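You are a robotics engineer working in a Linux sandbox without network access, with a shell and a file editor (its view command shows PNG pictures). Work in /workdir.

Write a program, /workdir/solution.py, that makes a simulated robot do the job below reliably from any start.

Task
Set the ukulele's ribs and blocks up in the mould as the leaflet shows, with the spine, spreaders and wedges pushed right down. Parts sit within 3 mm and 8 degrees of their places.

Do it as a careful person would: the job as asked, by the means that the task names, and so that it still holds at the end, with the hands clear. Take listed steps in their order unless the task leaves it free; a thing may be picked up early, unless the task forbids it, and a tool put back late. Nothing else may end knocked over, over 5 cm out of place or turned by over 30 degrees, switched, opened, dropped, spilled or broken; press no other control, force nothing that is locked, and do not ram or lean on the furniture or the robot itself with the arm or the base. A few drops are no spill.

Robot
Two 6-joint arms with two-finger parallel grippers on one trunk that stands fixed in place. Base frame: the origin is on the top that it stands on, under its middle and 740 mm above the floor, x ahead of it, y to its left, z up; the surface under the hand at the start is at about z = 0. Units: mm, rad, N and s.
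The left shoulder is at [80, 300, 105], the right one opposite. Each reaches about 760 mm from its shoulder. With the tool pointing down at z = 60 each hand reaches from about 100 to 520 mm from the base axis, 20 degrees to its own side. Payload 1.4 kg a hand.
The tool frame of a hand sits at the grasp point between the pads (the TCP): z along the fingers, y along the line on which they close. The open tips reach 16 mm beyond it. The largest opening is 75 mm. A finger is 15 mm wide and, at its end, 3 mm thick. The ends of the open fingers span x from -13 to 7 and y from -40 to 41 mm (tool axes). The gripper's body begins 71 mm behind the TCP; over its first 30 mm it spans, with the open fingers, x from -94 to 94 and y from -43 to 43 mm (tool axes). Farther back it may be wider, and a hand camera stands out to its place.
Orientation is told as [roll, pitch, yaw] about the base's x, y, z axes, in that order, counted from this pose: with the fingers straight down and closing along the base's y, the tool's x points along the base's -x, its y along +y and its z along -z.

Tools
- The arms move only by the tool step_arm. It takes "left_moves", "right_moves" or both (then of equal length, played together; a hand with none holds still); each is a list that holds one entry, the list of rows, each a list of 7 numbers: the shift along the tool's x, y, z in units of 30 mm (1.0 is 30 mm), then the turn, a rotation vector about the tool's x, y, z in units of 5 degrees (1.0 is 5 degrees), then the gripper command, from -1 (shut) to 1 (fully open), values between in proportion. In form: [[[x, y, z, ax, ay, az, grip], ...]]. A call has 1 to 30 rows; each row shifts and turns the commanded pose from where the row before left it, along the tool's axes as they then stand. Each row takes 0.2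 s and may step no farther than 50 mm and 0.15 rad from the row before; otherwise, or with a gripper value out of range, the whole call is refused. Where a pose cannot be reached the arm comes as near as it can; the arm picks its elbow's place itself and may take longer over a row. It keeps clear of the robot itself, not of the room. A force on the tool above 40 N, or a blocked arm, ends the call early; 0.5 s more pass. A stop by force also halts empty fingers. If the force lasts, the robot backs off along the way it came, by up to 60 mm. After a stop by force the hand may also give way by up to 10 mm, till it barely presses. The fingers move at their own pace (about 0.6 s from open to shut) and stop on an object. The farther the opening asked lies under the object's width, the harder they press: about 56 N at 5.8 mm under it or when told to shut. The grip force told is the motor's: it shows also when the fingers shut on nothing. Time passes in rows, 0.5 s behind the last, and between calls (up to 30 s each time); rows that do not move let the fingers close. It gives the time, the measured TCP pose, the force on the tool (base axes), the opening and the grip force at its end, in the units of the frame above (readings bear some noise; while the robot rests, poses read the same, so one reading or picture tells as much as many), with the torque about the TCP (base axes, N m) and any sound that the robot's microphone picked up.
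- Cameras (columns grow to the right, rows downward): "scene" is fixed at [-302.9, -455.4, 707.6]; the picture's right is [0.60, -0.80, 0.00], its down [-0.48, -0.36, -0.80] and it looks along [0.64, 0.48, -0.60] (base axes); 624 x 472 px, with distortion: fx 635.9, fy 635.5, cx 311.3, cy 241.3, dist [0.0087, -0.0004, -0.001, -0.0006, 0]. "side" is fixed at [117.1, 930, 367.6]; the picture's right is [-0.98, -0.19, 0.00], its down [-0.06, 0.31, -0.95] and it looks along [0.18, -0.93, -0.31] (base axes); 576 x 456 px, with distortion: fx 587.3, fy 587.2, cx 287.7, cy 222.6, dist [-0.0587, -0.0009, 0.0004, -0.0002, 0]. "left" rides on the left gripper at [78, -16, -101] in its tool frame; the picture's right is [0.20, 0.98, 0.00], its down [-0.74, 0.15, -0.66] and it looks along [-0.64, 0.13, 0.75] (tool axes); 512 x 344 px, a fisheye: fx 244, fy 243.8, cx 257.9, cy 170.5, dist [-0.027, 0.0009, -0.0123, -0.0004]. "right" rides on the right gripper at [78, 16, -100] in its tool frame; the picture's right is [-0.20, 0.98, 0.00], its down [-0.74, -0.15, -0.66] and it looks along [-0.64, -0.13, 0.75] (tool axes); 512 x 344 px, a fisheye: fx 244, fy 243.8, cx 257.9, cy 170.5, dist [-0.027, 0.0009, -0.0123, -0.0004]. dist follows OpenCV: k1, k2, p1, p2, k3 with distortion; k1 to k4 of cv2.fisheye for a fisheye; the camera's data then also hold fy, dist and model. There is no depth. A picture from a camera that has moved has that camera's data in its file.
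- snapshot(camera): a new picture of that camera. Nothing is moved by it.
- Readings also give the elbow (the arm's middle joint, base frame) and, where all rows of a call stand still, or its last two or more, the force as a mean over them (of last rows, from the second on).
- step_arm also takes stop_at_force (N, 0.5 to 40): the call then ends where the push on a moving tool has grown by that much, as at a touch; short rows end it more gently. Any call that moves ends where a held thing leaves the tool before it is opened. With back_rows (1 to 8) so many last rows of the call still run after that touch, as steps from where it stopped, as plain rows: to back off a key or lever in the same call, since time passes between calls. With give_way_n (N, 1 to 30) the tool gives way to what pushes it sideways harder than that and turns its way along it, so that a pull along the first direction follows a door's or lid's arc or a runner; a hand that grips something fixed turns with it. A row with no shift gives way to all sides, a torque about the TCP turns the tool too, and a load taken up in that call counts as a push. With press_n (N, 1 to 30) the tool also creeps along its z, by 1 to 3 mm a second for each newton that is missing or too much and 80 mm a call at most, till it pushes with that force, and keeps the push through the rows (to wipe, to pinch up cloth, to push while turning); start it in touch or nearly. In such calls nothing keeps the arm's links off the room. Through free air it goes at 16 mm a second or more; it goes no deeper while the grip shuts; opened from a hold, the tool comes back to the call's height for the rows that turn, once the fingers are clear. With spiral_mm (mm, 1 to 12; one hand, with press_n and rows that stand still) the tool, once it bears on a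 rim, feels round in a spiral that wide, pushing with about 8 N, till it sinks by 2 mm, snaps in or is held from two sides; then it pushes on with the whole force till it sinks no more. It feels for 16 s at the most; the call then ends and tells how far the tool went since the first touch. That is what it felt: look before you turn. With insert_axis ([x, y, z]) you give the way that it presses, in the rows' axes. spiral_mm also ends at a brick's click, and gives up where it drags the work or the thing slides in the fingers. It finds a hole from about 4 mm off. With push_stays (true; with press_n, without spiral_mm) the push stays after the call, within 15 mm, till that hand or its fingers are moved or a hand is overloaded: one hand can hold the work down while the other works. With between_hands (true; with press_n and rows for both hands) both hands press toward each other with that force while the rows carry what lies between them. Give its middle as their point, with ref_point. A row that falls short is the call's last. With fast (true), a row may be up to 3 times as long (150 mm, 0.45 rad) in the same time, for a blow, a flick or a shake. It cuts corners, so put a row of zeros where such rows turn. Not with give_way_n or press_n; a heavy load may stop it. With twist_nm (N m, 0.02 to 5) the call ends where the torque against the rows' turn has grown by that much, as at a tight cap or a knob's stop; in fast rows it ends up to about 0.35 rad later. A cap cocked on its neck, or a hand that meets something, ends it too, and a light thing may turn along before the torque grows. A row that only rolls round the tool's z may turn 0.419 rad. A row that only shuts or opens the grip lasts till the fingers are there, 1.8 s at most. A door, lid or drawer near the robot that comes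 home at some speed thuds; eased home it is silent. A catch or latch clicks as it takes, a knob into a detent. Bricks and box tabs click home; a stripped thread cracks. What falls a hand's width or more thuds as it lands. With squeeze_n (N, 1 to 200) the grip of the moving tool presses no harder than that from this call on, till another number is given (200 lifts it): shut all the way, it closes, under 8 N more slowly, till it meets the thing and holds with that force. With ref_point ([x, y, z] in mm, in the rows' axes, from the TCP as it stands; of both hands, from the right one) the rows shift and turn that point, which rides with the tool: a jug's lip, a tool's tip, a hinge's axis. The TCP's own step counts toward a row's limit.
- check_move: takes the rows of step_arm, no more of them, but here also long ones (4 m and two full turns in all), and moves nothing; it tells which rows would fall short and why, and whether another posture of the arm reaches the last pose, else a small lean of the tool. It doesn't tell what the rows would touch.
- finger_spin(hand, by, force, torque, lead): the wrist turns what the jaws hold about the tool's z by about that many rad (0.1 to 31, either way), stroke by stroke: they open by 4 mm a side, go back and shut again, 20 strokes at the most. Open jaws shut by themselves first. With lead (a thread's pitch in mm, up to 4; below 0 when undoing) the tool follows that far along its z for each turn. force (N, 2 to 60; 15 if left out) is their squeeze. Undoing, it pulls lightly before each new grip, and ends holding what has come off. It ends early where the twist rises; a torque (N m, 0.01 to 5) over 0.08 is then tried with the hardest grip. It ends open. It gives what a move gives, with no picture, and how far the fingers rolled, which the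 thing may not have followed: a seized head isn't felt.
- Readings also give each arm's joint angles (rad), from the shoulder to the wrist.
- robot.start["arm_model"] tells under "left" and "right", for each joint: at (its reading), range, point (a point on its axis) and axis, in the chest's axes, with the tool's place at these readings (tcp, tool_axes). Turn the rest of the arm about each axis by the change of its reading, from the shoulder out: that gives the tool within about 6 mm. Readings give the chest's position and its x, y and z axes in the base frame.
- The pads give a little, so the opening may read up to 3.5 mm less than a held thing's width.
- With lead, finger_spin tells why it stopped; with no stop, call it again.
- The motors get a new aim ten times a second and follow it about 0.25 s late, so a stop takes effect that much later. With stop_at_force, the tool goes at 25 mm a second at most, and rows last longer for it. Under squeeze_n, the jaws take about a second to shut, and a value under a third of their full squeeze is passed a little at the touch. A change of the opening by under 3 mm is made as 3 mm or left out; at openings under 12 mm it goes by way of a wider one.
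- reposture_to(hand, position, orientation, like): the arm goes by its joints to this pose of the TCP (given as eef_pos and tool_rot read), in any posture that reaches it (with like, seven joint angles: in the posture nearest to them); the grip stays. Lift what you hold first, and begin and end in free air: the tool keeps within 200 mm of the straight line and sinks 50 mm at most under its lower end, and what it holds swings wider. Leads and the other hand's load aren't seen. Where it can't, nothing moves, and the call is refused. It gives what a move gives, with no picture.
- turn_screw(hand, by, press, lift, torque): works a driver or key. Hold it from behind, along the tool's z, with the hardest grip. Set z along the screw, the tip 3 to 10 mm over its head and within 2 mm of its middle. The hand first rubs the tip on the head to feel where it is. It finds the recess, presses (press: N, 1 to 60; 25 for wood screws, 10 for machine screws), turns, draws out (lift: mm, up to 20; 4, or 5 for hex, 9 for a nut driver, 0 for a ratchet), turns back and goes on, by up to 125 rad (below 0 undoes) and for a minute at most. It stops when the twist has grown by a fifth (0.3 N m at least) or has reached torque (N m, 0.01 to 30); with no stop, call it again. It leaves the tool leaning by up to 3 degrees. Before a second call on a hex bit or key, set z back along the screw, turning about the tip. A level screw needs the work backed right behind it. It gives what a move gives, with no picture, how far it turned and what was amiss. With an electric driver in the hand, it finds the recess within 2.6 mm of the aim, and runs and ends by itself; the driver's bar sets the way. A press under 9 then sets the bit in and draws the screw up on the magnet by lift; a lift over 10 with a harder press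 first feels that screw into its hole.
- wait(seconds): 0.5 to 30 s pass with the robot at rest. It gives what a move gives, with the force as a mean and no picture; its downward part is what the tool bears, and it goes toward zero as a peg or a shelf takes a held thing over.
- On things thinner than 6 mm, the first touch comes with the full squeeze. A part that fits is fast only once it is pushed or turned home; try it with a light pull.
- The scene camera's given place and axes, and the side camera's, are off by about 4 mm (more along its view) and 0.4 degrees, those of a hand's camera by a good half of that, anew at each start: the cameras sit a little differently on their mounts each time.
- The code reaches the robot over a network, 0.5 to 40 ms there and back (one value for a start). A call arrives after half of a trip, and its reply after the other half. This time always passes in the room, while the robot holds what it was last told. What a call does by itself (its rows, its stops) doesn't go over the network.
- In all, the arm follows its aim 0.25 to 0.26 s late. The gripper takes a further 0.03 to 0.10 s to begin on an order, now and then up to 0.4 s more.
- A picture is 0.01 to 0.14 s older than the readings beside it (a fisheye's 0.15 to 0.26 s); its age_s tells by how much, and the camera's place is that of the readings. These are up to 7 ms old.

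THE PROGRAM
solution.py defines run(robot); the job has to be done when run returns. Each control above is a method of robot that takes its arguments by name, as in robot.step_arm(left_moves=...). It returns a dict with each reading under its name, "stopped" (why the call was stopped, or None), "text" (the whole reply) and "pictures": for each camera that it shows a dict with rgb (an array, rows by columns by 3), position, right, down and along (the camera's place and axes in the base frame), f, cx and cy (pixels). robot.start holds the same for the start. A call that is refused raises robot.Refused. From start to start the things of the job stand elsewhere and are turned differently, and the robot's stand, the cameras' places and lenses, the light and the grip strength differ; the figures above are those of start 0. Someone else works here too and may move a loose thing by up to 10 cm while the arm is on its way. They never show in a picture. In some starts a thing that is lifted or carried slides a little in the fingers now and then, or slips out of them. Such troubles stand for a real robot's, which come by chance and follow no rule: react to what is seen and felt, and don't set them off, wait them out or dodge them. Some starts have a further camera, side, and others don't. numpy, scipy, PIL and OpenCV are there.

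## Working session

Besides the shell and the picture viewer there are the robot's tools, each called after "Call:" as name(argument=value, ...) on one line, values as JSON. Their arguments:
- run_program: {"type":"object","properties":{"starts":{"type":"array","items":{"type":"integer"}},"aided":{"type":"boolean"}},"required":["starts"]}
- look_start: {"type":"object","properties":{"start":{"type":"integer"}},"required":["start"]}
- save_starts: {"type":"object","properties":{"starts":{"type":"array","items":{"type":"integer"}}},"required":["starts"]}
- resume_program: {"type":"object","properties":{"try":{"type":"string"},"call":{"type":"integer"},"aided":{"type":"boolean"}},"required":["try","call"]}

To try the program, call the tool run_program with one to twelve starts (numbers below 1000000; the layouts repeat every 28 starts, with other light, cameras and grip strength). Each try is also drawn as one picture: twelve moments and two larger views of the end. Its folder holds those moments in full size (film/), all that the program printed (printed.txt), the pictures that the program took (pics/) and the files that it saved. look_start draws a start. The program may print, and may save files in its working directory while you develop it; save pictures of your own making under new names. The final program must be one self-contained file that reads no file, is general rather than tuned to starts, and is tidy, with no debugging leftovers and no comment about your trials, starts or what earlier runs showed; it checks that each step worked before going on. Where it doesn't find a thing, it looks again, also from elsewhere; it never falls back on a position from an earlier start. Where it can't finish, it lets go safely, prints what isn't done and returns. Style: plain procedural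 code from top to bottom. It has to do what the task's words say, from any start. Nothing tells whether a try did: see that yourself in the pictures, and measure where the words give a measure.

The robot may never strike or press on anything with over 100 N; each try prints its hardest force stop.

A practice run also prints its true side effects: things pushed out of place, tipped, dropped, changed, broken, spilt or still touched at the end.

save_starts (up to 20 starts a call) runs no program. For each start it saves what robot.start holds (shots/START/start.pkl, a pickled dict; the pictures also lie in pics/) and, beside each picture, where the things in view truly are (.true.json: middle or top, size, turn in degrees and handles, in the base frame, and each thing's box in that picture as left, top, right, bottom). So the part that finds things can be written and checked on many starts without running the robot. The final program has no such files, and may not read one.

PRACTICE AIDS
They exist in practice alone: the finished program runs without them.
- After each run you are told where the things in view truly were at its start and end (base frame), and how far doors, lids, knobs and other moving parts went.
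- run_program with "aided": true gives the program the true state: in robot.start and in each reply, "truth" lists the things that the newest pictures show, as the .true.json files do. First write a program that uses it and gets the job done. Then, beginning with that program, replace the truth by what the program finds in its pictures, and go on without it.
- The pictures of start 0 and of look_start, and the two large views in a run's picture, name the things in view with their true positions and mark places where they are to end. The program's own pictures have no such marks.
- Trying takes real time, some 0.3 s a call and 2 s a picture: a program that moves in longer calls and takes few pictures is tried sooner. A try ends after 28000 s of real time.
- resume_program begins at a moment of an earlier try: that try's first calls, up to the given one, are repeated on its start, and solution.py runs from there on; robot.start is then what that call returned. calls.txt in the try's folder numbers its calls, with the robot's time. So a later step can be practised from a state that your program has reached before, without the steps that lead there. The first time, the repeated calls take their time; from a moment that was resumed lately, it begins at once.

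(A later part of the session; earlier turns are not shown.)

```bash
cd /workdir; cat src/40_arm.py src/50_motion.py
```

```text
# ---------------------------------------------------------------------------------------------
# The arms: kinematics, and what the pictures teach about their errors
# ---------------------------------------------------------------------------------------------

SHOULDER = (20.0, 105.0)
UPPER_ARM = 264.0
FOREARM = (-60.0, 245.0)
WRIST = 74.0
WRIST_TO_TOOL = (44.0, 0.0, 166.3)
DOWN = np.diag([-1.0, 1.0, -1.0, 1.0])
READY = np.array([0.0, 0.1, 1.6, 1.2, 0.0, 0.0])
STIFFNESS = np.array([75, 70, 75, 9, 9.5, 9.5]) * 1000
AXES = (Z, Y, Y, Y, X, Z)
HAND_BALLS = np.array([[96, 0, -106, 9], [-49, 0, -110, 50], [-12, 30, -45, 30],
                       [-12, -30, -45, 30]])
SURELY_FREE, LIKELY_FREE = 45.0, 32.0
FRICTION = np.array([8, 20, 16, 18, 18, 14]) / 1000

# The errors of an arm, six numbers a row: where its base stands, then for each joint its
# offset, gain, backlash and sag, and last how the tool sits on the wrist.
ERROR_MEAN = np.zeros((6, 6))
ERROR_MEAN[2:5] = np.array([[-4, -2, -3, -4, -7, -3], [4, 1.5, 1.2, 3.5, 4.5, 12],
                            [0, 3, 8, 5, 4, 0]]) / 1000
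ERROR_SPREAD = np.array([
    [12, 12, 1.5, 0.002, 0.002, 0.03],
    [0.04] * 6,
    [0.006] * 6,
    [0.001, 0.001, 0.001, 0.0015, 0.0015, 0.004],
    [0, 0.007, 0.007, 0.007, 0.007, 0],
    [1, 1, 1, 0.005, 0.005, 0.005]])
ARM_NOISE = np.array([0.8, 0.8, 0.8, 0.004, 0.004, 0.008])


def links(arm, joints):
    """The frames of the six joints and of the tool in the base frame, as the motors tell."""
    joints = np.moveaxis(joints, -1, 0)
    steps = [shift(*arm.foot) @ spin(Z, joints[0]),
             shift(SHOULDER[0], 0, SHOULDER[1]) @ spin(Y, joints[1]),
             shift(z=UPPER_ARM) @ spin(Y, joints[2]),
             shift(FOREARM[0], 0, FOREARM[1]) @ spin(Y, joints[3]),
             shift(z=WRIST) @ spin(X, joints[4]),
             spin(Z, joints[5]),
             shift(*WRIST_TO_TOOL)]
    return list(itertools.accumulate(steps, np.matmul))


def solve_joints(arm, pose):
    """The joint angles for a tool pose in the base frame; NaN where it is too far."""
    wrist = (pose @ inverse(shift(*WRIST_TO_TOOL)))[..., :3, 3] - arm.foot
    swing = np.arctan2(wrist[..., Y], wrist[..., X])
    upright = spin(Z, -swing) @ pose
    pitch = np.arctan2(upright[..., X, Z], upright[..., Z, Z]) % (2 * np.pi)
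    bend = -np.arcsin(np.clip(upright[..., Y, Z], -1, 1))
    rolled = spin(X, -bend) @ spin(Y, -pitch) @ upright
    roll = np.arctan2(rolled[..., Y, X], rolled[..., X, X])
    out = np.hypot(wrist[..., X], wrist[..., Y]) - SHOULDER[0] - WRIST * np.sin(pitch)
    up = wrist[..., Z] - SHOULDER[1] - WRIST * np.cos(pitch)
    forearm = np.hypot(*FOREARM)
    cosine = (out ** 2 + up ** 2 - UPPER_ARM ** 2 - forearm ** 2) / (2 * UPPER_ARM * forearm)
    fold = np.arccos(np.where(np.abs(cosine) <= 1, cosine, np.nan))
    lift = np.arctan2(out, up) - np.arctan2(forearm * np.sin(fold), UPPER_ARM + forearm * cosine)
    elbow = fold - np.arctan2(*FOREARM)
    return np.stack([swing, lift, elbow, pitch - lift - elbow, bend, roll], -1)


def joint_room(arm, joints):
    """How far the nearest joint is from its limit; below zero where out of reach."""
    room = np.minimum(joints - arm.limits[:, 0], arm.limits[:, 1] - joints).min(-1)
    return np.nan_to_num(room, nan=-1.0)


def body_room(arm, joints):
    """Roughly how much nearer the robot lets the hand come to its upper arm, foot and trunk."""
    frames = links(arm, joints)
    balls = apply(frames[-1], HAND_BALLS[:, :3])
    rooms = []
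    for pose, length, radius in ((frames[1] @ shift(-24), UPPER_ARM, 55), (frames[0], 95, 67),
                                 (np.eye(4), 90, 60), (np.eye(4), 600, 30)):
        near = (balls - pose[..., None, :3, 3]) @ pose[..., :3, :3]
        near[..., Z] -= np.clip(near[..., Z], 0, length)
        rooms.append((norm(near, axis=-1) - HAND_BALLS[:, 3]).min(-1) - radius)
    return np.nan_to_num(np.min(rooms, 0), nan=-np.inf)


def gravity_load(arm, joints):
    """The lever of the hand's weight about each joint, in units of 300 mm."""
    frames = links(arm, joints)
    hand = frames[-1] @ shift(-WRIST_TO_TOOL[X], 0, -100)
    return np.stack([np.cross(hand[..., :3, 3] - joint[..., :3, 3], joint[..., :3, axis])[..., Z]
                     for joint, axis in zip(frames, AXES)], -1) / 300


def friction_gain(arm, joints):
    """The shoulder's friction grows with its load."""
    gain = np.ones(np.shape(joints))
    gain[..., 1] = np.maximum(0.4, gravity_load(arm, joints)[..., 1])
    return gain


def joint_errors(arm, joints, slack, errors):
    return (errors[1] + errors[2] * (joints - READY) - errors[3] * slack
            + errors[4] * gravity_load(arm, joints))


def tool_pose(arm, joints, slack=0.0, errors=None):
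    """Where the tool truly is at these readings, in the mould's frame."""
    errors = arm.errors if errors is None else errors
    true_joints = joints + joint_errors(arm, joints, slack, errors)
    return arm.base @ twist(errors[0]) @ links(arm, true_joints)[-1] @ twist(errors[5])


def joints_for(arm, pose):
    """The readings at which the tool truly has this pose."""
    errors = arm.errors
    in_base = inverse(arm.base @ twist(errors[0])) @ pose @ inverse(twist(errors[5]))
    true_joints = solve_joints(arm, in_base)
    return true_joints - joint_errors(arm, true_joints - errors[1], 0.0, errors)


def deflection(arm, joints, force, point):
    """By how much the commands must lead the soft joints to exert a force at a point."""
    frames = arm.base @ np.array(links(arm, joints)[:6])
    moments = np.cross(point - frames[:, :3, 3], force)
    return (moments * frames[np.arange(6), :3, AXES]).sum(1) / STIFFNESS


def calibrate(arm):
    """Fit the arm's errors to all poses that its camera has measured."""
    joints, slack, seen, weights = (np.array(column) for column in zip(*arm.sightings))

    def misfit(scaled):
        errors = ERROR_MEAN + ERROR_SPREAD * scaled.reshape(6, 6)
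        off = untwist(inverse(seen) @ tool_pose(arm, joints, slack, errors))
        return (weights @ off[..., None])[..., 0]

    scaled = ((arm.errors - ERROR_MEAN) / (ERROR_SPREAD + 1e-12)).ravel()
    for _ in range(3 if len(joints) < 10 else 1):
        residual = misfit(scaled)
        slope = np.stack([(misfit(scaled + 0.01 * step) - residual) / 0.01
                          for step in np.eye(36)], -1)
        trust = 1 / np.sqrt(1 + (residual ** 2).sum(1) / (30 if len(joints) >= 6 else np.inf))
        slope = (slope * trust[:, None, None]).reshape(-1, 36)
        residual = (residual * trust[:, None]).ravel()
        normal = slope.T @ slope + np.eye(36)
        scaled = scaled - np.linalg.solve(normal, slope.T @ residual + scaled)
    arm.errors = ERROR_MEAN + ERROR_SPREAD * scaled.reshape(6, 6)
    arm.doubt = inverse(normal)


def tool_spread(arm, joints, slack):
    """The root of the covariance of the tool's pose, in its own axes, at these readings."""
    nudged = arm.errors + 0.01 * ERROR_SPREAD * np.eye(36).reshape(36, 6, 6)
    poses = np.array([tool_pose(arm, joints, slack, errors) for errors in nudged])
    slope = untwist(inverse(tool_pose(arm, joints, slack)) @ poses) / 0.01
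    return np.linalg.cholesky(slope.T @ arm.doubt @ slope + np.diag(ARM_NOISE ** 2))


def read_pose(reply, name):
    turn = Rotation.from_euler("xyz", reply[name + "_tool_rot"]).as_matrix()
    return frame(turn, reply[name + "_eef_pos"]) @ DOWN


def new_arm(start, name):
    model = start["arm_model"][name]
    side = 1 if name == "left" else -1
    ranges = np.array(model["range"])[[0, 1, 3, 4, 5, 6]]
    ranges[4] -= np.pi / 2
    ranges[[0, 4, 5]] *= -side
    foot = np.add(model["point"][0], start["chest position"]) * [1, 1, 0]
    arm = SimpleNamespace(
        name=name, side=side, foot=foot, limits=np.sort(ranges), base=np.eye(4),
        errors=ERROR_MEAN.copy(), doubt=np.eye(36), sightings=[], command=read_pose(start, name),
        lag=np.array([-FRICTION, FRICTION]), slack=np.zeros(6), grip=1.0,
        opening=start[name + "_opening"],
        held=None, in_hand=None, parked=False, adrift=False, trim=np.eye(4), lead=np.zeros(6))
    arm.joints = solve_joints(arm, arm.command)
    arm.mount = inverse(arm.command) @ camera_pose(start["pictures"][name])
    return arm
# ---------------------------------------------------------------------------------------------
# Moving without touching anything
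# ---------------------------------------------------------------------------------------------

PARKED = np.array([1.1, -0.55, 2.05, 1.25, 0.0, 0.0])
TRAVEL_MARGIN = 14.0
ABOVE_PARTS = 100.0
FAR = 40.0
WORK_AREA_SIDE = 490.0


def where_is(arm):
    return tool_pose(arm, arm.joints, arm.slack) @ arm.trim


def present_command(arm):
    return solve_joints(arm, arm.command)


def other_arm(job, arm):
    return job.arms[job.arms[0] is arm]


def grip_value(opening):
    return float(np.clip(2 * opening / WIDEST - 1, -1, 1))


def rows_through(arm, poses):
    """The rows that take the commanded pose through these poses."""
    steps = untwist(inverse(np.array([arm.command, *poses[:-1]])) @ poses)
    return [[*(step[:3] / 30).tolist(), *(np.degrees(step[3:]) / 5).tolist(), arm.grip]
            for step in steps]


def send(job, arm, commands):
    """Command these joint angles, one a row, take in the readings, and say if all was in reach."""
    stops = [arm.command, *links(arm, np.array(commands))[-1]]
    poses = np.vstack([between(a, b, 28.0) for a, b in zip(stops, stops[1:])])
    for first in range(0, len(poses), 30):
        batch = poses[first:first + 30]
        try:
            job.reply = job.robot.step_arm(**{arm.name + "_moves": [rows_through(arm, batch)]})
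        except job.robot.Refused as refusal:
            raise Setback(f"the robot refused a move: {refusal}") from None
        arm.command, arm.opening = batch[-1], job.reply[arm.name + "_opening"]
        arm.joints = solve_joints(arm, read_pose(job.reply, arm.name))
        if job.reply["stopped"]:
            for each in job.arms:
                each.command, each.lead = read_pose(job.reply, each.name), np.zeros(6)
                each.adrift = False
            raise Setback(job.reply["stopped"])
        if f"{arm.name} hand out of reach" in job.reply["text"]:
            arm.command, arm.lead, arm.adrift = read_pose(job.reply, arm.name), np.zeros(6), True
            return False
    arm.slack = np.tanh(3 * (commands[-1] - arm.joints) / FRICTION)
    return True


def restate_command(job, arm):
    """Where an arm fell short, the robot has changed its commanded pose; set it outright."""
    turn = Rotation.from_matrix((arm.command @ DOWN)[:3, :3]).as_euler("xyz")
    with contextlib.suppress(job.robot.Refused):
        job.reply = job.robot.reposture_to(
            hand=arm.name, position=arm.command[:3, 3].tolist(), orientation=turn.tolist(),
            like=list(job.reply[arm.name + "_joint angles"]))
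        arm.joints, arm.adrift = solve_joints(arm, read_pose(job.reply, arm.name)), False


def crampedness(job, arm, tools):
    """A cost for how little the elbow could fold beyond these poses before the robot would keep
    the hand off its own body; infinite if it would not let the hand go there."""
    joints = joints_for(arm, tools)
    if body_room(arm, joints).min() > SURELY_FREE:
        return 0.0
    key = joints.round(3).tobytes()
    if key not in job.verdicts:
        take_turn(job, arm)
        rows = [np.linspace(arm.joints, joints[0], len(joints) + 1, False)[1:]]
        rows += [joints + [0, 0, spare, 0, 0, 0] for spare in (0.02, 0.035, 0.05)]
        poses = links(arm, np.vstack(rows))[-1]
        reply = job.robot.check_move(**{arm.name + "_moves": [rows_through(arm, poses)]})
        short = reply.get(f"{arm.name} hand would fall short", "").split("(")[0]
        groups = {(int(row) - 1) // len(joints) for row in re.findall(r"\d+", short)}
        job.verdicts[key] = np.inf if 1 in groups else 2.0 * len(groups - {0})
    return job.verdicts[key]


def against_friction(arm, path):
    """The commands that make the joints, which trail them and have play, follow a path;
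    also the way, -1, 0 or 1, that each joint goes last."""
    backlash = arm.errors[3]
    resting = arm.joints - backlash * arm.slack
    lags = arm.lag * friction_gain(arm, np.array(path))[:, None]
    command = arm.joints + np.clip(present_command(arm) - arm.lead - arm.joints, *lags[0])
    commands, ways = [], np.zeros(6, int)
    for joints, lag in zip(path, lags):
        moving = np.abs(joints - resting) > 0.0015
        ways = np.where(moving, np.sign(joints - resting), ways)
        lead = np.where(joints > resting, lag[1] + backlash, lag[0] - backlash)
        command = np.where(moving, joints + lead, command)
        resting = np.where(moving, joints, resting)
        commands.append(command)
    return np.array(commands), ways


def follow(job, arm, path, lead=None):
    """Move along a path of readings. In free air, learn how the joints trail; in touch with
    something, let the commands run ahead by lead as well."""
    if joint_room(arm, np.array(path)).min() < 0:
        raise Setback("a pose is out of reach")
    if arm.adrift:
        restate_command(job, arm)
    free = lead is None and not arm.lead.any()
    commands, ways = against_friction(arm, path)
    commands = commands[[*range(len(path)), -1]]
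    lead = np.zeros(6) if lead is None else lead
    commands += lead + np.outer(np.maximum(0, 2 - np.arange(len(commands))) / 3, arm.lead - lead)
    arm.lead = lead
    if not send(job, arm, np.clip(commands, *arm.limits.T)):
        raise Setback("the hand fell short of a pose")
    lag = (commands[-1] - arm.joints) / friction_gain(arm, arm.joints)
    for joint in np.flatnonzero(ways * free):
        way = int(ways[joint] > 0)
        arm.lag[way, joint] += 0.5 * (lag[joint] - arm.lag[way, joint])
    arm.lag = np.clip(arm.lag, *np.multiply.outer([[-2.2, 0.3], [-0.3, 2.2]], FRICTION))


def glide(job, arm, goal, spacing=8.0):
    """Move the tool straight to a pose."""
    follow(job, arm, joints_for(arm, between(where_is(arm), goal, spacing) @ inverse(arm.trim)))


def tube(line, radius):
    centres = along(line, 15.0)[0]
    ways = unit(np.array([w for w in itertools.product((-1, 0, 1), repeat=3) if any(w)], float))
    return (centres[:, None] + radius * ways).reshape(-1, 3)


def obstacles(job, arm, ignored=()):
    """Points on all that the hand must not touch, from the lowest to the highest."""
    other = other_arm(job, arm)
    bones = [joint[:3, 3] for joint in links(other, other.joints if other.parked else
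                                             PARKED * [other.side, 1, 1, 1, 1, 1])]
    robot = [tube([(0, 0, 0), (0, 0, 80)], 55), tube([(0, 0, 80), (0, 0, 400)], 28),
             tube([arm.foot, arm.foot + (0, 0, 110)], 48), tube(bones[:5], 55),
             tube(bones[4:], 90)]
    points = [apply(arm.base @ twist(arm.errors[0]), np.vstack(robot)), job.surroundings]
    points += [apply(thing.pose, thing.shape.skin) for thing in job.things
               if thing.pose is not None and thing is not arm.held
               and not any(thing is other for other in ignored)]
    points = np.vstack(points).astype(np.float32)
    return points[points[:, Z].argsort()]


@functools.lru_cache(None)
def hand_hulls(opening):
    return [(corners, np.unique(ConvexHull(corners).equations.round(4), axis=0))
            for corners in gripper_pieces(opening)]


def clearance(points, pose, opening, load=None, enough=FAR):
    """The distance, up to enough, from the hand at this pose to the points and the table.

    load is a shape in the hand, with its pose there.
    """
    hulls = hand_hulls(round(opening))
    corners = np.vstack([piece for piece, _ in hulls])
    if load is not None:
        shape, in_hand = load
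        corners = np.vstack([corners, apply(in_hand, shape.points[::4])])
    placed = apply(pose, corners)
    low, high = placed.min(0) - enough, placed.max(0) + enough
    points = points[slice(*np.searchsorted(points[:, Z], [low[Z], high[Z]]))]
    points = points[((points[:, :2] > low[:2]) & (points[:, :2] < high[:2])).all(1)]
    points = apply(inverse(pose), points)
    least = min(enough, placed[:, Z].min())
    for piece, planes in hulls if len(points) else ():
        near = points[((points > piece.min(0) - least) & (points < piece.max(0) + least)).all(1)]
        least = (near @ planes[:, :3].T + planes[:, 3]).max(1).min(initial=least)
    if load is not None and len(points) and least > 0:
        distances = shape.tree.query(apply(inverse(in_hand), points), distance_upper_bound=least)
        least = distances[0].min(initial=least)
    return least


def joint_line(arm, start, end, spacing):
    """Readings from start (left out) to end, so that the hand goes about spacing mm a step."""
    probes = links(arm, np.linspace(start, end, 6))[-1]
    steps = untwist(inverse(probes[:-1]) @ probes[1:])
    length = np.maximum(norm(steps[:, :3], axis=1), 200 * norm(steps[:, 3:], axis=1)).max() * 5
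    return np.linspace(start, end, int(length / spacing) + 2)[1:]


def raised(arm, joints):
    """These readings with the shoulder drawn back till the hand and its load are above all."""
    points = np.vstack(gripper_pieces(arm.opening))
    if arm.held is not None:
        points = np.vstack([points, apply(arm.in_hand, arm.held.shape.points)])
    options = joints - np.outer(np.arange(0, 0.5, 0.02), [0, 1, 0, 0, 0, 0])
    high = apply(tool_pose(arm, options), points)[..., Z].min(1) > ABOVE_PARTS
    return options[high.argmax()]


def detours(arm, goal):
    """Lists of readings to pass on the way, the best first."""
    start = arm.joints
    yield [raised(arm, joints) for joints in (start, goal) if (raised(arm, joints) != joints).any()]
    yield []
    rise, unfold = np.array([0, -1, 0, 0, 0, 0]), np.array([0, 0, -1, 0, 0, 0])
    for far, way in itertools.product((0.1, 0.2, 0.35), (rise, unfold, rise + unfold)):
        yield [(start + goal) / 2 + far * way]
        yield [start + far * way, goal + far * way]
    chance = np.random.default_rng(0)
    for count in range(150):
        vias = [start, goal] if count % 2 else [start + chance.random() * (goal - start)]
        yield [via + chance.uniform(0, 0.9) * rise + chance.uniform(-0.5, 0.3) * unfold
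               + chance.normal(0, 0.1, 6) for via in vias]


def find_way(job, arm, goal, points):
    load = None if arm.held is None else (arm.held.shape, arm.in_hand)
    opening = arm.opening if arm.held else (arm.grip + 1) * WIDEST / 2

    def room(pose, enough):
        return clearance(points, pose, opening, load, enough)

    ends = tool_pose(arm, np.array([arm.joints, goal]))
    end_rooms = np.array([room(pose, TRAVEL_MARGIN) for pose in ends]) - 1
    from_body = min(LIKELY_FREE, *body_room(arm, np.array([arm.joints, goal]))) - 3
    for vias in detours(arm, goal):
        stops = [arm.joints, *vias, goal]
        path = np.vstack([joint_line(arm, a, b, 9.0) for a, b in zip(stops, stops[1:])])
        if body_room(arm, path).min() < from_body or any(joint_room(arm, v) < 0.04 for v in vias):
            continue
        poses = tool_pose(arm, path)
        from_ends = norm(poses[:, None, :3, 3] - ends[:, :3, 3], axis=-1)
        needed = np.minimum((end_rooms + 0.1 * from_ends).min(1), TRAVEL_MARGIN)
        order = np.random.default_rng(0).permutation(len(poses))
        if all(room(poses[k], TRAVEL_MARGIN) >= needed[k] for k in order):
            return stops
    return None


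def travel(job, arm, goal):
    """Go to the goal readings round all that is known to be in the way."""
    if joint_room(arm, goal) < 0:
        raise Setback("a pose is out of reach")
    stops = find_way(job, arm, goal, obstacles(job, arm))
    if stops is None:
        raise Setback("there is no free way for the hand")
    arm.parked, arm.trim = False, np.eye(4)
    path = np.vstack([joint_line(arm, a, b, 24.0) for a, b in zip(stops, stops[1:])])
    first, last = (arm.joints + path[0]) / 2, path[-2:].mean(0)
    follow(job, arm, [first, *path[:-1], last, goal])


def park(job, arm):
    if not arm.parked:
        travel(job, arm, PARKED * [arm.side, 1, 1, 1, 1, 1])
        arm.parked = True


def take_turn(job, arm):
    """Make room for this arm."""
    park(job, other_arm(job, arm))
```

```bash
cd /workdir; cat src/70_planning.py src/75_handling.py
```

```text
# ---------------------------------------------------------------------------------------------
# Choosing a hand and a grip
# ---------------------------------------------------------------------------------------------

STANDOFF = 45.0
TILTS = np.radians([0, *np.outer([8, 16, 24, 28, 32, 36, 40, 44], [1, -1]).ravel()])
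LEAST_ROOM = 2.0
PAD = 7.0
AWKWARD = 6.0


def handles(part):
    """Where the part can be taken: a frame on its top with y across it, the width there, the
    depths to which the fingertips may reach, and a cost."""
    length, thickness, height = np.ptp(part.shape.points, axis=0)
    if part.kind == "rib":
        line = rib_line(np.sign(part.goal[Y, 3]), RIB_THICKNESS / 2)
        for k in range(30, 45):
            heading = np.arctan2(*(line[k + 1] - line[k - 1])[::-1])
            yield (shift(*line[k], height) @ spin(Z, heading), RIB_THICKNESS, (14, 12),
                   0.15 * abs(k - 38))
    elif part.kind in ("block", "wedge"):
        across_mould = part.kind == "block"
        for turned, width, span in ((True, length, thickness), (False, thickness, length)):
            for x in (0, -3, 3, *[4 - span / 2, span / 2 - 4] * bool(span > 20)):
                yield (shift(z=height) @ spin(Z, turned * np.pi / 2) @ shift(x), width,
                       (34, 28, 22, 16, 11), 3 * (turned != across_mould) + 0.1 * abs(x))
    else:
        for x in (0, -12, 12, -23, 23, -30, 30) if part.kind == "spreader" else (-4, -12, -20, -30):
            yield shift(x, 0, height), thickness, (26, 22, 18, 14, 11), 0.04 * abs(x)


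def grips(part):
    """The tool's poses in the part's frame, with their widths and costs."""
    options = [(top @ turn @ DOWN @ shift(z=depth - PAD) @ spin(Y, tilt) @ shift(z=PAD - FINGERTIP),
                width, cost + 4 * tilt ** 2 + 25 / depth)
               for top, width, depths, cost in handles(part)
               for turn in (np.eye(4), HALF_TURN) for tilt in TILTS for depth in depths]
    return [np.array(column) for column in zip(*options)]


def backed_off(tools, distance, sidling=False):
    """The tool poses drawn straight up. Close to its own foot an arm cannot do that, and has to
    sidle: it draws a tilted tool mostly sideways, and turns it upright on the way."""
    if not sidling:
        return shift(z=distance) @ tools
    away = unit(-tools[..., :3, Z] * [1, 1, 0]) * 0.8 + [0, 0, 0.45]
    righting = -0.0045 * np.sign(tools[..., Z, X])
    return frame(np.eye(3), distance * away) @ tools @ spin(Y, distance * righting)


def way_in(tool, distance, sidling=False):
    """Poses on the tool's way to this pose from a distance."""
    return np.array([backed_off(tool, d, sidling) for d in (distance, distance / 2, 14, 6, 0)])


def awkwardness(arm, tools, distance, sidling=False):
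    """A cost for working at these tool poses and backing off; infinite if out of reach."""
    joints = joints_for(arm, np.stack([tools, backed_off(tools, distance, sidling)]))
    room = joint_room(arm, joints).min(0)
    stretch = np.nan_to_num(joints[..., 2]).min(0)
    from_body = body_room(arm, joints).min(0)
    cost = (10 * np.maximum(0, 0.15 - room) + 3 * np.maximum(0, 0.8 - stretch)
            + 0.08 * np.maximum(0, LIKELY_FREE - from_body))
    return np.where((room > 0.03) & (from_body > -10), cost, np.inf)


def taking_costs(job, arm, part, source, holds):
    """The awkwardness of taking the part at source by each hold, and whether to sidle."""
    tools, lift = source @ holds, rise_to_clear(job, part, source)
    straight, sidling = awkwardness(arm, tools, lift), awkwardness(arm, tools, lift, True) + 2
    sidling[(np.abs(tools[..., Z, X]) < 0.2) | (lift > STANDOFF) | (part.kind == "wedge")] = np.inf
    return np.minimum(straight, sidling), sidling < straight


def room_along(points, tools, opening):
    """The hand's least clearance at these poses."""
    return min(clearance(points, tool, opening, enough=8.0) for tool in tools)


def tightness(room):
    return np.inf if room < LEAST_ROOM else 0.06 * max(0, 6 - room) ** 2


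def rise_to_clear(job, part, pose):
    """How far the part has to be above this pose to be clear of the mould and all in it."""
    outline = cKDTree(apply(pose, part.shape.points)[:, :2])
    around = np.vstack([apply(thing.pose, thing.shape.skin) for thing in assembly(job)])
    near = outline.query(around[:, :2], distance_upper_bound=15)[0] < 15
    return max(STANDOFF, around[near, Z].max(initial=0) + 10 - pose[Z, 3])


def plan_carry(job, part, source, targets):
    """The cheapest way for one hand to take the part at source and set it down at a target."""
    holds, widths, costs = grips(part)
    lift, rise = (rise_to_clear(job, part, pose) for pose in (source, targets[0]))
    options = []
    for arm in job.arms:
        taking, sidling = taking_costs(job, arm, part, source, holds)
        for target in targets:
            total = costs + taking + awkwardness(arm, target @ holds, rise)
            options += [SimpleNamespace(arm=arm, hold=holds[k], width=widths[k], cost=total[k],
                                        sidling=sidling[k], source=source, target=target)
                        for k in np.flatnonzero(np.isfinite(total))]
    points = {arm.name: obstacles(job, arm, [part]) for arm in job.arms}
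    best, least = None, np.inf
    for plan in sorted(options, key=lambda plan: plan.cost):
        if plan.cost >= least:
            break
        near, load = points[plan.arm.name], (part.shape, inverse(plan.hold))
        taking = way_in(source @ plan.hold, lift, plan.sidling)
        placing = way_in(plan.target @ plan.hold, rise)
        plan.cost += tightness(min(room_along(near, placing, plan.width + gap) for gap in (8, 0)))
        if plan.cost >= least or plan.sidling and clearance(near, taking[0], plan.width, load) < 6:
            continue
        plan.cost, plan.opening = min(
            (plan.cost + tightness(room_along(near, taking, plan.width + gap)) + 0.05 * (20 - gap),
             plan.width + gap) for gap in (20, 14, 9))
        for tools in (taking, placing):
            plan.cost += crampedness(job, plan.arm, tools) if plan.cost < least else 0.0
        if plan.cost < least:
            best, least = plan, plan.cost
    return best


def goal_poses(part):
    return [part.goal, part.goal @ HALF_TURN][:1 + part.reversible]


def free_spots(job, part):
    """Poses in which the part could stand on the table, well clear of all else."""
    x, y, yaw = job.chance.uniform([-280, -290, -np.pi], [130, 290, np.pi], (3000, 3)).T
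    spots = (shift(x, y) @ spin(Z, yaw))[x > job.arms[0].base[X, 3] + 130]
    points = np.vstack([obstacles(job, arm, [part]) for arm in job.arms])
    standing = cKDTree(points[points[:, Z] < ABOVE_PARTS, :2])
    outlines = apply(spots, part.shape.points[::12])[..., :2]
    return spots[standing.query(outlines, distance_upper_bound=25)[0].min(1) > 25][:250]


def resting_place(job, arm):
    """A free spot at which the hand can stand up what it holds."""
    spots, hold = free_spots(job, arm.held), inverse(arm.in_hand)
    costs = awkwardness(arm, spots @ hold, STANDOFF)
    points = obstacles(job, arm)
    for spot in spots[np.argsort(costs)[:np.isfinite(costs).sum()]]:
        tools = way_in(spot @ hold, STANDOFF)
        if room_along(points, tools, arm.opening + 9) > 6 and crampedness(job, arm, tools) == 0:
            return spot
    raise Setback("there is no free place to put it down")


def stopovers(job, part):
    """Free spots, the likeliest to suit both a first and a second carry first."""
    spots = free_spots(job, part)
    holds, _, costs = (column[::4] for column in grips(part))
    first, second = np.full((2, len(spots)), np.inf)
    for arm in job.arms:
        there = costs + awkwardness(arm, spots[:, None] @ holds, STANDOFF)
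        taking = taking_costs(job, arm, part, part.pose, holds)[0]
        first = np.minimum(first, (there + taking).min(1))
        for goal in goal_poses(part):
            second = np.minimum(second, (there + awkwardness(arm, goal @ holds, 70.0)).min(1))
    return spots[np.argsort(first + second)]


def relays(job, part):
    """Plans for carrying the part to a stopover, each with the cost of the carry on from there."""
    for spot in stopovers(job, part)[:12]:
        second = plan_carry(job, part, spot, goal_poses(part))
        first = second and plan_carry(job, part, part.pose, [spot])
        if first:
            first.cost += second.cost + 1
            yield first


def plan_move(job, part):
    """Plan the part's next carry: to its goal or, where no one grip suits both ends of the
    way, to a place on the table."""
    direct = plan_carry(job, part, part.pose, goal_poses(part))
    plans = [direct] if direct else []
    if part.kind != "wedge" and not (direct and direct.cost < AWKWARD):
        plans += itertools.islice(relays(job, part), 3)
    if not plans:
        raise Setback("no hand can take it and reach its place")
    return min(plans, key=lambda plan: plan.cost)
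# ---------------------------------------------------------------------------------------------
# Taking, carrying and letting go
# ---------------------------------------------------------------------------------------------

FRESH_GRIP = np.array([2.0, 0.4, 0.8, 0.006, 0.005, 0.04])
FIRM_GRIP = np.array([0.3, 0.2, 0.3, 0.002, 0.002, 0.003])
SLIPPED_GRIP = np.array([4.0, 0.4, 5.0, 0.008, 0.08, 0.02])
JUST_LET_GO = np.array([2.0, 2.0, 2.0, 0.02, 0.02, 0.02])
PAD_GIVE = 0.9


def set_fingers(job, arm, opening):
    arm.grip = grip_value(opening)
    send(job, arm, [present_command(arm)] * 3)


def back_off(job, arm, distance, sidling=False):
    glide(job, arm, backed_off(where_is(arm), distance, sidling), 6.0)


def approach(job, part, plan):
    """Bring the open fingers round the part, looking on the way."""
    def aim(distance):
        return backed_off(part.pose @ plan.hold, distance, plan.sidling)

    arm = plan.arm
    take_turn(job, arm)
    arm.grip = grip_value(plan.opening)
    above = joints_for(arm, aim(rise_to_clear(job, part, part.pose)))
    for joints in (raised(arm, above), above):
        if np.abs(joints - arm.joints).max() > 0.05:
            travel(job, arm, joints)
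            check_places(job, look(job, arm))
    glide(job, arm, aim(STANDOFF - 15))
    found = fit_widely(look(job, arm), part.shape, part.pose, NEAR_LAST_SEEN, part.pose,
                       blockers(job, part))
    if found.quality < 0.3:
        lose(part)
        raise Setback("it is not under the hand")
    part.pose = found.pose
    if room_along(obstacles(job, arm, [part]), way_in(aim(0), 20, plan.sidling), plan.opening) < 0:
        raise Setback("there is no room for the fingers")
    glide(job, arm, aim(STANDOFF - 22), 4.0)
    for tolerance in (4, 7):
        glide(job, arm, aim(0), 4.0)
        if norm((where_is(arm) - aim(0))[:3, 3]) < tolerance:
            return
    raise Setback("the fingers did not get round it")


def take(job, part, plan):
    """Grip the part, measure how it lies in the hand while it still stands, and lift it."""
    arm = plan.arm
    approach(job, part, plan)
    set_fingers(job, arm, 0.0)
    too_wide = arm.opening + PAD_GIVE - plan.width
    if not -1.3 < too_wide < (1.0 if part.kind == "wedge" else 2.0):
        crosswise = part.kind == "wedge" and min(WEDGE) - 3 < arm.opening < max(WEDGE)
        set_fingers(job, arm, plan.opening)
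        if crosswise:
            part.pose = part.pose @ spin(Z, np.pi / 2)
        else:
            lose(part)
        raise Setback("the fingers did not close on it as they should")
    off = untwist(inverse(part.pose @ plan.hold) @ where_is(arm)) * [1, 0, 1, 0, 1, 0]
    arm.held, arm.in_hand = part, inverse(plan.hold @ twist(off))
    view = look(job, arm, touching=True)
    found = fit_widely(view, part.shape, part.pose, FRESH_GRIP, view.tool, blockers(job, part))
    part.pose, arm.in_hand = found.pose, inverse(view.tool) @ found.pose
    back_off(job, arm, rise_to_clear(job, part, part.pose), plan.sidling)
    watch(job, arm)


def watch(job, arm, touching=False):
    """Look where the held part is, and notice if it has slid in the fingers."""
    part, view = arm.held, look(job, arm, touching)
    if arm.opening < 0.4:
        raise Setback("it has slipped out of the fingers")
    hiding = blockers(job, part)
    firm = fit([view], part.shape, part.pose, FIRM_GRIP, view.tool, hiding, (1.0, 0.8))
    slid = fit_widely(view, part.shape, part.pose, SLIPPED_GRIP, view.tool, hiding, 0.45)
    if slid.count > 30 and slid.quality > max(firm.quality + 0.1, 0.4):
        part.pose, arm.in_hand = slid.pose, inverse(view.tool) @ slid.pose


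def bring_to(job, arm, pose):
    """Move the held part straight to a pose."""
    glide(job, arm, pose @ inverse(arm.in_hand), 4.0)


def displacement(pose, goal, point):
    """The shift and turn, in the mould's axes, of the point of a part that goal puts at point."""
    return untwist(shift(*-point) @ pose @ inverse(goal) @ shift(*point))


def steer(job, arm, pose, point, tolerance):
    """Bring the held part to a pose, until the camera shows this point of it in its place."""
    for _ in range(4):
        bring_to(job, arm, pose)
        watch(job, arm)
        off = displacement(arm.held.pose, pose, point)
        if np.abs(off[:2]).max() < tolerance and abs(off[Z]) < 3:
            break


def push(job, arm, start, end, force, point):
    """Lead the held part from one pose to another while it pushes at a point with a force."""
    poses = np.vstack([[start] * 3, between(start, end, 3.0)])
    path = joints_for(arm, poses @ inverse(arm.trim @ arm.in_hand))
    follow(job, arm, path, deflection(arm, path[-1], force, point))
    arm.held.pose = where_is(arm) @ arm.in_hand


def carry_over(job, arm, target):
    part = arm.held
    hover = shift(z=rise_to_clear(job, part, target)) @ target
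    travel(job, arm, joints_for(arm, hover @ inverse(arm.in_hand)))
    watch(job, arm)


def let_go(job, arm):
    """Open the fingers and draw them up; give the part's pose as it then shows."""
    part, arm.held = arm.held, None
    set_fingers(job, arm, arm.opening + 9)
    back_off(job, arm, STANDOFF)
    return fit_widely(look(job, arm), part.shape, part.pose, JUST_LET_GO, part.pose,
                      blockers(job, part))


def put_down(job, arm, spot):
    """Stand the held part on the table."""
    part = arm.held
    carry_over(job, arm, spot)
    steer(job, arm, shift(z=8) @ spot, spot[:3, 3], 3.0)
    push(job, arm, shift(z=8) @ spot, shift(z=-1) @ spot, (0, 0, -2), spot[:3, 3])
    part.pose = upright(part.pose, spot[Z, 3])
    found = let_go(job, arm)
    part.pose = upright(found.pose, spot[Z, 3])
    if found.quality < 0.3:
        lose(part)
```

```bash
cd /workdir; cat src/60_looking.py src/65_finding.py
```

```text
# ---------------------------------------------------------------------------------------------
# Looking with the hand cameras
# ---------------------------------------------------------------------------------------------

SAFE_HEIGHT = 120.0
WORK_AREA = np.array([[-380.0, -450.0], [300.0, 450.0]])


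def blockers(job, *ignored):
    return [apply(thing.pose, thing.shape.faces) for thing in job.things
            if thing.pose is not None and not any(thing is other for other in ignored)]


def robot_faces(job):
    """The arms' feet, upper arms and forearms as boxes."""
    boxes = [box_faces((-40, -40, 0), (40, 40, 120)), box_faces((-35, -35, -25), (35, 35, 290)),
             box_faces((-80, -30, -25), (20, 30, 240))]
    return [apply(arm.base @ twist(arm.errors[0]) @ link, box)
            for arm in job.arms for link, box in zip(links(arm, arm.joints), boxes)]


def assembly(job):
    return [job.mould] + [part for part in job.parts if part.seated]


def snapshot(job, camera):
    return job.robot.snapshot(camera=camera)["pictures"][camera]


def calibrate_mount(arm, pictures):
    """Find where the camera truly sits on the hand from its pictures of the open fingers."""
    views = [new_view(picture, arm.mount) for picture in pictures]
    found = fit(views, fingers_shape(arm.opening), np.eye(4), [2.5] * 3 + [0.002] * 3, arm.mount,
                sigmas=(9, 7, 5, *NARROWING))
    if found.quality > 0.3:
        arm.mount = inverse(found.pose) @ arm.mount
    arm.eye = views[0]
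    mask_gripper(arm.eye, arm.mount, 0.0)


def anchor(job, arm, view):
    """Place the view's camera. Where it shows the mould, that fixes it and teaches the arm."""
    tool = tool_pose(arm, view.joints, view.slack) @ view.trim
    view.pose = tool @ arm.mount
    if arm.held is not None:
        arm.held.pose = tool @ arm.in_hand
    spread = (3 if view.touching else 1.5) * tool_spread(arm, view.joints, view.slack)
    marks = assembly(job)
    found = fit_widely(view, joined(marks), np.eye(4), spread, tool, blockers(job, *marks))
    view.quality, view.count = found.quality, found.count
    view.fixed = found.quality > 0.5 and found.count > (60 if len(arm.sightings) > 3 else 250)
    if view.fixed:
        tool = inverse(found.pose) @ tool
    if view.fixed and not view.touching:
        weight = np.linalg.cholesky(inverse(found.covariance + np.diag(ARM_NOISE ** 2))).T
        arm.sightings.append((view.joints, view.slack, tool, weight))
        calibrate(arm)
    view.tool, view.pose = tool, tool @ arm.mount
    if arm.held is not None:
        arm.held.pose = tool @ arm.in_hand


def look(job, arm, touching=False):
    """Take a picture with the hand. An arm that is touching something bends, and learns nothing."""
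    view = new_view(snapshot(job, arm.name), None)
    view.joints, view.slack, view.trim, view.touching = arm.joints, arm.slack, arm.trim, touching
    view.robot = robot_faces(job)
    mask_gripper(view, arm.mount, arm.opening)
    anchor(job, arm, view)
    if view.fixed and not touching:
        arm.trim = inverse(tool_pose(arm, arm.joints, arm.slack)) @ view.tool
    return view


def lookouts(arm):
    """Many postures with the hand well above the parts and looking down."""
    chance = np.random.default_rng(1)
    joints = chance.uniform([-2.9, -0.9, 0.3, 0, -0.5, -2], [2.9, 1.3, 2.7, 0, 0.5, 2], (120000, 6))
    joints[:, 3] = np.pi - chance.uniform(-0.2, 0.8, len(joints)) - joints[:, 1] - joints[:, 2]
    joints = joints[(joint_room(arm, joints) > 0.08) & (body_room(arm, joints) > SURELY_FREE)]
    height = apply(links(arm, joints)[-1], np.array([[0, 0, FINGERTIP], [100, 0, -75]]))[..., Z]
    return joints[(height.min(1) > SAFE_HEIGHT + 15) & (height[:, 0] < 300)]


def view_worth(arm, cameras, points):
    """How well each camera pose shows each point, from 0 to 1."""
    rays = points - cameras[:, None, :3, 3]
    usable = cv2.erode(arm.eye.usable, np.ones((25, 25), np.uint8))
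    shown = at_pixels(usable, to_pixels(arm.eye.lens, rays @ cameras[:, :3, :3]))
    distance = norm(rays, axis=-1)
    steep = np.clip((-rays[..., Z] / distance - 0.35) / 0.3, 0, 1)
    return shown * steep * np.minimum(1, 230 / distance) ** 1.5


def look_at(job, arm, points, weights=1.0, earlier=()):
    """Look at the points from where they show best, apart from the earlier views."""
    take_turn(job, arm)
    cameras = tool_pose(arm, arm.lookouts) @ arm.mount
    near = norm(cameras[:, None, :2, 3] - points[::4, :2], axis=-1).min(1) < 300
    joints, cameras = arm.lookouts[near][:5000], cameras[near][:5000]
    worth = (view_worth(arm, cameras, points) * weights).sum(1)
    for view in earlier:
        worth *= 1 - 0.8 * np.exp(-(norm(cameras[:, :3, 3] - view.pose[:3, 3], axis=1) / 110) ** 2)
    worth /= 1 + 0.03 * np.abs(joints - arm.joints).sum(1)
    if arm.held is None:
        arm.grip = -1.0
    in_the_way = obstacles(job, arm)
    free = (k for k in np.argsort(-worth)[:400]
            if worth[k] > 0 and clearance(in_the_way, cameras[k] @ inverse(arm.mount), 30) >= FAR)
    for k in itertools.islice(free, 5):
        with contextlib.suppress(Setback):
            travel(job, arm, joints[k])
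            return look(job, arm)
    raise Setback("there is no free place to look from")


def find_mould(view):
    """The mould's pose in the base frame, as one view shows it, and how well it fits."""
    shape, area = mould_shape(), np.array([[100.0, -450.0], [600.0, 450.0]])
    best = SimpleNamespace(quality=0.0)
    for pose in search_plan([(plan_edges([view], MOULD_TOP, area), shape.top)], area[0], 5):
        for flip in (0, np.pi):
            found = fit([view], shape, pose @ spin(Z, flip), (20, 20, 10, 0.05, 0.05, 0.1))
            best = max(best, found, key=lambda result: result.quality)
    return best


def fixed_views(job):
    """Pictures of the fixed cameras, placed by the mould."""
    views = []
    for camera in job.fixed_cameras:
        picture = snapshot(job, camera)
        view = new_view(picture, job.arms[0].base @ camera_pose(picture))
        view.robot = robot_faces(job)
        found = fit_widely(view, job.mould.shape, np.eye(4), (6, 6, 6, 0.01, 0.01, 0.01),
                           np.eye(4))
        view.pose = inverse(found.pose) @ view.pose
        views += [view] * bool(found.quality > 0.45)
    return views


def locate_mould(job):
    """Tie both arms' frames to the mould, from the fixed cameras or else from the hands."""
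    def pictures():
        for camera in job.fixed_cameras:
            yield snapshot(job, camera)
        for spot in itertools.product((260, 330), (0, 150, -150)):
            arm = job.arms[spot[Y] < 0]
            take_turn(job, arm)
            swing = np.arctan2(spot[Y] - arm.foot[Y], spot[X] - arm.foot[X])
            travel(job, arm, np.array([swing, -0.25, 1.6, 1.45, 0, 0]))
            yield snapshot(job, arm.name)

    best = SimpleNamespace(quality=0.0)
    for picture in pictures():
        found = find_mould(new_view(picture, camera_pose(picture)))
        best = max(best, found, key=lambda result: result.quality)
        if best.quality > 0.6:
            break
    if best.quality < 0.4:
        raise Setback("the mould was not found")
    for arm in job.arms:
        arm.base = inverse(upright(best.pose, 0))
    job.mould.pose = np.eye(4)
    fence = np.meshgrid(range(60, 400, 10), [-WORK_AREA_SIDE, WORK_AREA_SIDE], range(0, 300, 10))
    job.surroundings = np.stack(fence, -1).reshape(-1, 3)


def locate_leaflet(job):
    """The leaflet stands behind the mould; its place matters only as an obstacle."""
    leaflet = job.leaflet
    leaflet.pose = shift(MOULD_HALF[X] + 20)
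    for view in fixed_views(job)[:1]:
        spread = (10, 30, 0.5, 0.002, 0.005, 0.03)
        found = fit_widely(view, leaflet.shape, leaflet.pose, spread, leaflet.pose,
                           blockers(job, leaflet), good=1.0)
        if found.quality > 0.45:
            leaflet.pose = found.pose


def survey(job, count, area=WORK_AREA):
    """Look over an area with both hands; count is the number of views for each."""
    xs, ys = np.meshgrid(*(np.arange(low + 60, high - 40, 45) for low, high in area.T))
    spots = level(np.column_stack([xs.ravel(), ys.ravel()]), 40)
    spots = spots[(np.abs(spots[:, :2]) > MOULD_HALF).any(1)
                  & ((spots[:, X] < MOULD_HALF[X] + 20) | (np.abs(spots[:, Y]) > LEAFLET[0] / 2))]
    need, views = np.ones(len(spots)), []
    for arm in sorted(job.arms, key=lambda arm: arm.parked):
        own = []
        while len(arm.sightings) < 4:
            if len(own) == 9:
                raise Setback(f"the {arm.name} hand's camera cannot make out the mould")
            own.append(look_at(job, arm, job.mould.shape.points[::20], earlier=own))
        mine, theirs = (norm(spots - apply(a.base, a.foot[None]), axis=1)
                        for a in (arm, other_arm(job, arm)))
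        nearer = np.clip(0.5 + (theirs - mine) / 200, 0, 1)
        for k in range(len(own) + count):
            if k == len(own):
                own.append(look_at(job, arm, spots, need * nearer, own))
            need *= 1 - 0.7 * view_worth(arm, own[k].pose[None], spots)[0]
        for view in own:
            if not view.fixed:
                anchor(job, arm, view)
        views += own
    return views


def new_job(robot):
    start = robot.start
    job = SimpleNamespace(robot=robot, reply=start, surroundings=np.zeros((0, 3)),
                          chance=np.random.default_rng(0), verdicts={},
                          arms=[new_arm(start, name) for name in ("left", "right")])
    job.fixed_cameras = [camera for camera in ("scene", "side") if camera in start["pictures"]]
    job.mould = SimpleNamespace(name="mould", shape=mould_shape(), pose=None)
    job.leaflet = SimpleNamespace(name="leaflet", shape=leaflet_shape(), pose=None)
    job.parts = list_parts()
    job.holders = [SimpleNamespace(name="wedge holder", kind="holder", shape=block_shape(*HOLDER),
                                   pose=None, last_place=None, seated=False) for _ in range(2)]
    job.things = [job.mould, job.leaflet, *job.parts, *job.holders]
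    return job


def set_out(job):
    """Raise and park both arms, and learn where the cameras and the mould are."""
    for arm in job.arms:
        follow(job, arm, joint_line(arm, arm.joints, arm.joints - [0, 0.25, 0, 0, 0, 0], 20.0))
        follow(job, arm, joint_line(arm, arm.joints, np.append(arm.joints[0], PARKED[1:]), 24.0))
        calibrate_mount(arm, [job.robot.start["pictures"][arm.name], snapshot(job, arm.name)])
        arm.lookouts = lookouts(arm)
        park(job, arm)
    locate_mould(job)
    locate_leaflet(job)
# ---------------------------------------------------------------------------------------------
# Finding the parts
# ---------------------------------------------------------------------------------------------

ON_TABLE = np.array([4.0, 4.0, 0.4, 0.004, 0.004, 0.08])
IN_HOLDER = np.array([1.5, 1.5, 0.5, 0.02, 0.02, 0.06])
NEAR_LAST_SEEN = np.array([3.0, 3.0, 1.0, 0.006, 0.006, 0.04])
VIEW_DOUBT = np.array([1.5, 1.5, 1.0, 0.005, 0.005, 0.01])
LEAST_LIKENESS = 0.36
COARSE = (4.0, 3.0, 2.0, 1.5, 1.5)
HALF_TURN = spin(Z, np.pi)


def new_part(name, kind, shape, place, crosswise=False):
    goal = shift(*place) @ spin(Z, np.pi / 2 * crosswise)
    return SimpleNamespace(name=name, kind=kind, shape=shape, goal=goal, pose=None, seated=False,
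                           last_place=None, likeness=0.0, reversible=kind not in ("rib", "spine"),
                           plan=None, attempts=0)


def list_parts():
    """The parts in the leaflet's order."""
    parts = [new_part(f"{name} rib", "rib", rib_shape(side), (0, side * RIB_MIDDLE, MOULD_FLOOR))
             for name, side in (("left", 1), ("right", -1))]
    parts += [new_part(f"{name} block", "block", block_shape(width, thickness, BLOCK_HEIGHT),
                       (x, 0, GROOVE_FLOOR), True)
              for name, width, thickness, x in (("neck", 38, 17.6, 106), ("tail", 30, 16, -107))]
    parts += [new_part("spine", "spine", spine_shape(), (SPINE_MIDDLE, 0, GROOVE_FLOOR))]
    parts += [new_part(f"{name} spreader", "spreader", spreader_shape(length),
                       (SPINE_MIDDLE + x, 0, MOULD_FLOOR), True)
              for name, length, x in zip(("long", "short", "medium"), (151.5, 98, 115.4),
                                         SPINE_NOTCHES)]
    parts += [new_part(f"{name} wedge", "wedge", wedge_shape(), (x, 0, GROOVE_FLOOR))
              for name, x in (("neck", 91.0), ("tail", -92.7))]
    return parts


def best_views(views, place, count):
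    """The nearest views that have this place in the picture."""
    showing = [view for view in views if at_pixels(view.usable, project(view, place))]
    return sorted(showing, key=lambda view: norm(view.pose[:3, 3] - place))[:count]


def overlaps(job, thing, pose):
    """Whether the thing, at this pose, would stand in something that is known."""
    points = apply(pose, thing.shape.skin[::5])
    return any((other.shape.tree.query(apply(inverse(other.pose), points),
                                       distance_upper_bound=3)[0] < 3).mean() > 0.2
               for other in job.things if other.pose is not None and other is not thing)


def likeness(views, shape, pose, hiding):
    """How well the shape's edges of every direction lie on edges, from 0 to 1."""
    found, count = np.zeros((2, 3))
    for view in views:
        near = fit([view], shape, pose, VIEW_DOUBT, blockers=hiding, sigmas=(2.0, 1.5, 1.0)).pose
        index = visible_edges(view, shape, near, hiding)
        if len(index):
            weights, share = match_edges(view, shape, near, index, 0.8)[3:]
            axis = np.abs(shape.tangents[index]).argmax(1)
            found += np.bincount(axis, weights * share, 3)
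            count += np.bincount(axis, share, 3)
    return np.prod((found + 1) / (count + 6)) ** (1 / 3)


def suggestions(job, things, views, area, count):
    """Poses for the things that the edges at their tops and at their feet suggest."""
    known = blockers(job) if len(views) > 1 else ()
    maps = functools.lru_cache(None)(lambda z: plan_edges(views, z, area, known))
    for thing in things:
        top = thing.shape.top
        for pose in search_plan([(maps(top[0][0][Z]), top), (maps(0), top)], area[0], count):
            if not overlaps(job, thing, pose):
                yield thing, pose
                if thing.kind == "spine":
                    yield thing, pose @ HALF_TURN


def rate(job, thing, pose, views):
    """Fit a thing that may stand about here; give its likeness, the thing and its pose."""
    shown, hiding = best_views(views, pose[:3, 3] + [0, 0, 30], 5), blockers(job, thing)
    found = fit(shown, thing.shape, pose, ON_TABLE, blockers=hiding, sigmas=COARSE)
    score = likeness(shown, thing.shape, found.pose, hiding) if found.quality > 0.25 else 0.0
    return score, thing, found.pose


def look_alikes(job, thing, pose):
    """The blocks or spreaders of other lengths, each laid flush with either end of this one."""
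    for other in job.parts if thing.kind in ("block", "spreader") else ():
        if other.kind == thing.kind and other is not thing and not other.seated:
            longer = np.ptp(other.shape.points[:, X]) - np.ptp(thing.shape.points[:, X])
            yield from ((other, pose @ shift(end * longer / 2)) for end in (-1, 1))


def accept_clearest(job, suggested, views):
    """Give their poses to the things that fit the views best."""
    fits = sorted((rate(job, *pair, views) for pair in suggested), key=lambda found: -found[0])
    for score, thing, pose in fits:
        if score < max(0.8 * fits[0][0], LEAST_LIKENESS):
            break
        if thing.pose is None and not overlaps(job, thing, pose):
            rivals = [rate(job, *pair, views) for pair in look_alikes(job, thing, pose)]
            score, thing, pose = max([(score, thing, pose), *rivals], key=lambda found: found[0])
            if thing.pose is None or score > thing.likeness:
                thing.pose, thing.likeness = pose, score


def unplaced(things):
    return [thing for thing in things if thing.pose is None]


def find_things(job, things, views, area):
    """Search all the views together for the things, then each by itself for the rest."""
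    for groups, count in (([views], 8), ([[view] for view in views], 3)):
        while missing := unplaced(things):
            accept_clearest(job, [pair for group in groups
                                  for pair in suggestions(job, missing, group, area, count)], views)
            if len(unplaced(things)) == len(missing):
                break


def find_wedges(job, views):
    """A holder may have a wedge standing in it, either way round."""
    for holder, wedge in itertools.product(job.holders, job.parts):
        if wedge.kind == "wedge" and wedge.pose is None and holder.pose is not None:
            poses = [holder.pose @ shift(z=HOLDER_FLOOR) @ spin(Z, yaw) for yaw in (0, np.pi / 2)]
            shown = best_views(views, holder.pose[:3, 3] + [0, 0, 70], 5)
            fits = [fit(shown, wedge.shape, pose, IN_HOLDER, blockers=blockers(job))
                    for pose in poses]
            best = max(fits, key=lambda found: found.quality)
            taken = any(part.pose is not None and norm((part.pose - best.pose)[:3, 3]) < 15
                        for part in job.parts)
            if best.quality > 0.3 and not taken:
                wedge.pose = best.pose


def find_missing(job, views, area=WORK_AREA):
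    missing = [thing for thing in unplaced(job.parts + job.holders) if thing.kind != "wedge"]
    find_things(job, missing, views, area)
    find_wedges(job, views)


def look_around(job, place, count):
    """Views of the table round a place, by the nearer hand."""
    arm = min(job.arms, key=lambda arm: norm(apply(arm.base, arm.foot[None]) - place))
    spots = level(place[:2] + list(itertools.product(range(-100, 101, 25), repeat=2)), 30)
    need, views = np.exp(-(norm(spots[:, :2] - place[:2], axis=1) / 120) ** 2), []
    for _ in range(count):
        views.append(look_at(job, arm, spots, need, views))
        need *= 1 - 0.5 * view_worth(arm, views[-1].pose[None], spots)[0]
    return views


def lose(thing):
    thing.last_place, thing.pose, thing.seated = thing.pose[:3, 3], None, False


def find_again(job, thing):
    """Search for a thing round the place where it last was, and then everywhere."""
    place = thing.last_place
    if place is not None:
        area = np.array([place[:2] - 200, place[:2] + 200])
        find_missing(job, look_around(job, place, 4), area)
    if thing.pose is None:
        views = survey(job, 6)
        for part in job.parts:
            if part.kind == thing.kind and part.pose is not None and not part.seated:
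                lose(part)
        find_missing(job, views)
    if thing.pose is None:
        raise Setback(f"the {thing.name} was not found")


def check_places(job, view):
    """Make sure that the loose things in this view still stand where they stood."""
    moved = []
    for thing in job.parts + job.holders:
        if thing.pose is not None and not thing.seated:
            found = fit_widely(view, thing.shape, thing.pose, NEAR_LAST_SEEN, thing.pose,
                               blockers(job, thing), 0.3)
            if found.count > 60 and found.quality < 0.3:
                moved.append(thing)
    for thing in moved:
        lose(thing)
    if moved:
        find_again(job, moved[0])
        raise Setback(f"the {moved[0].name} was not where it had been")
```

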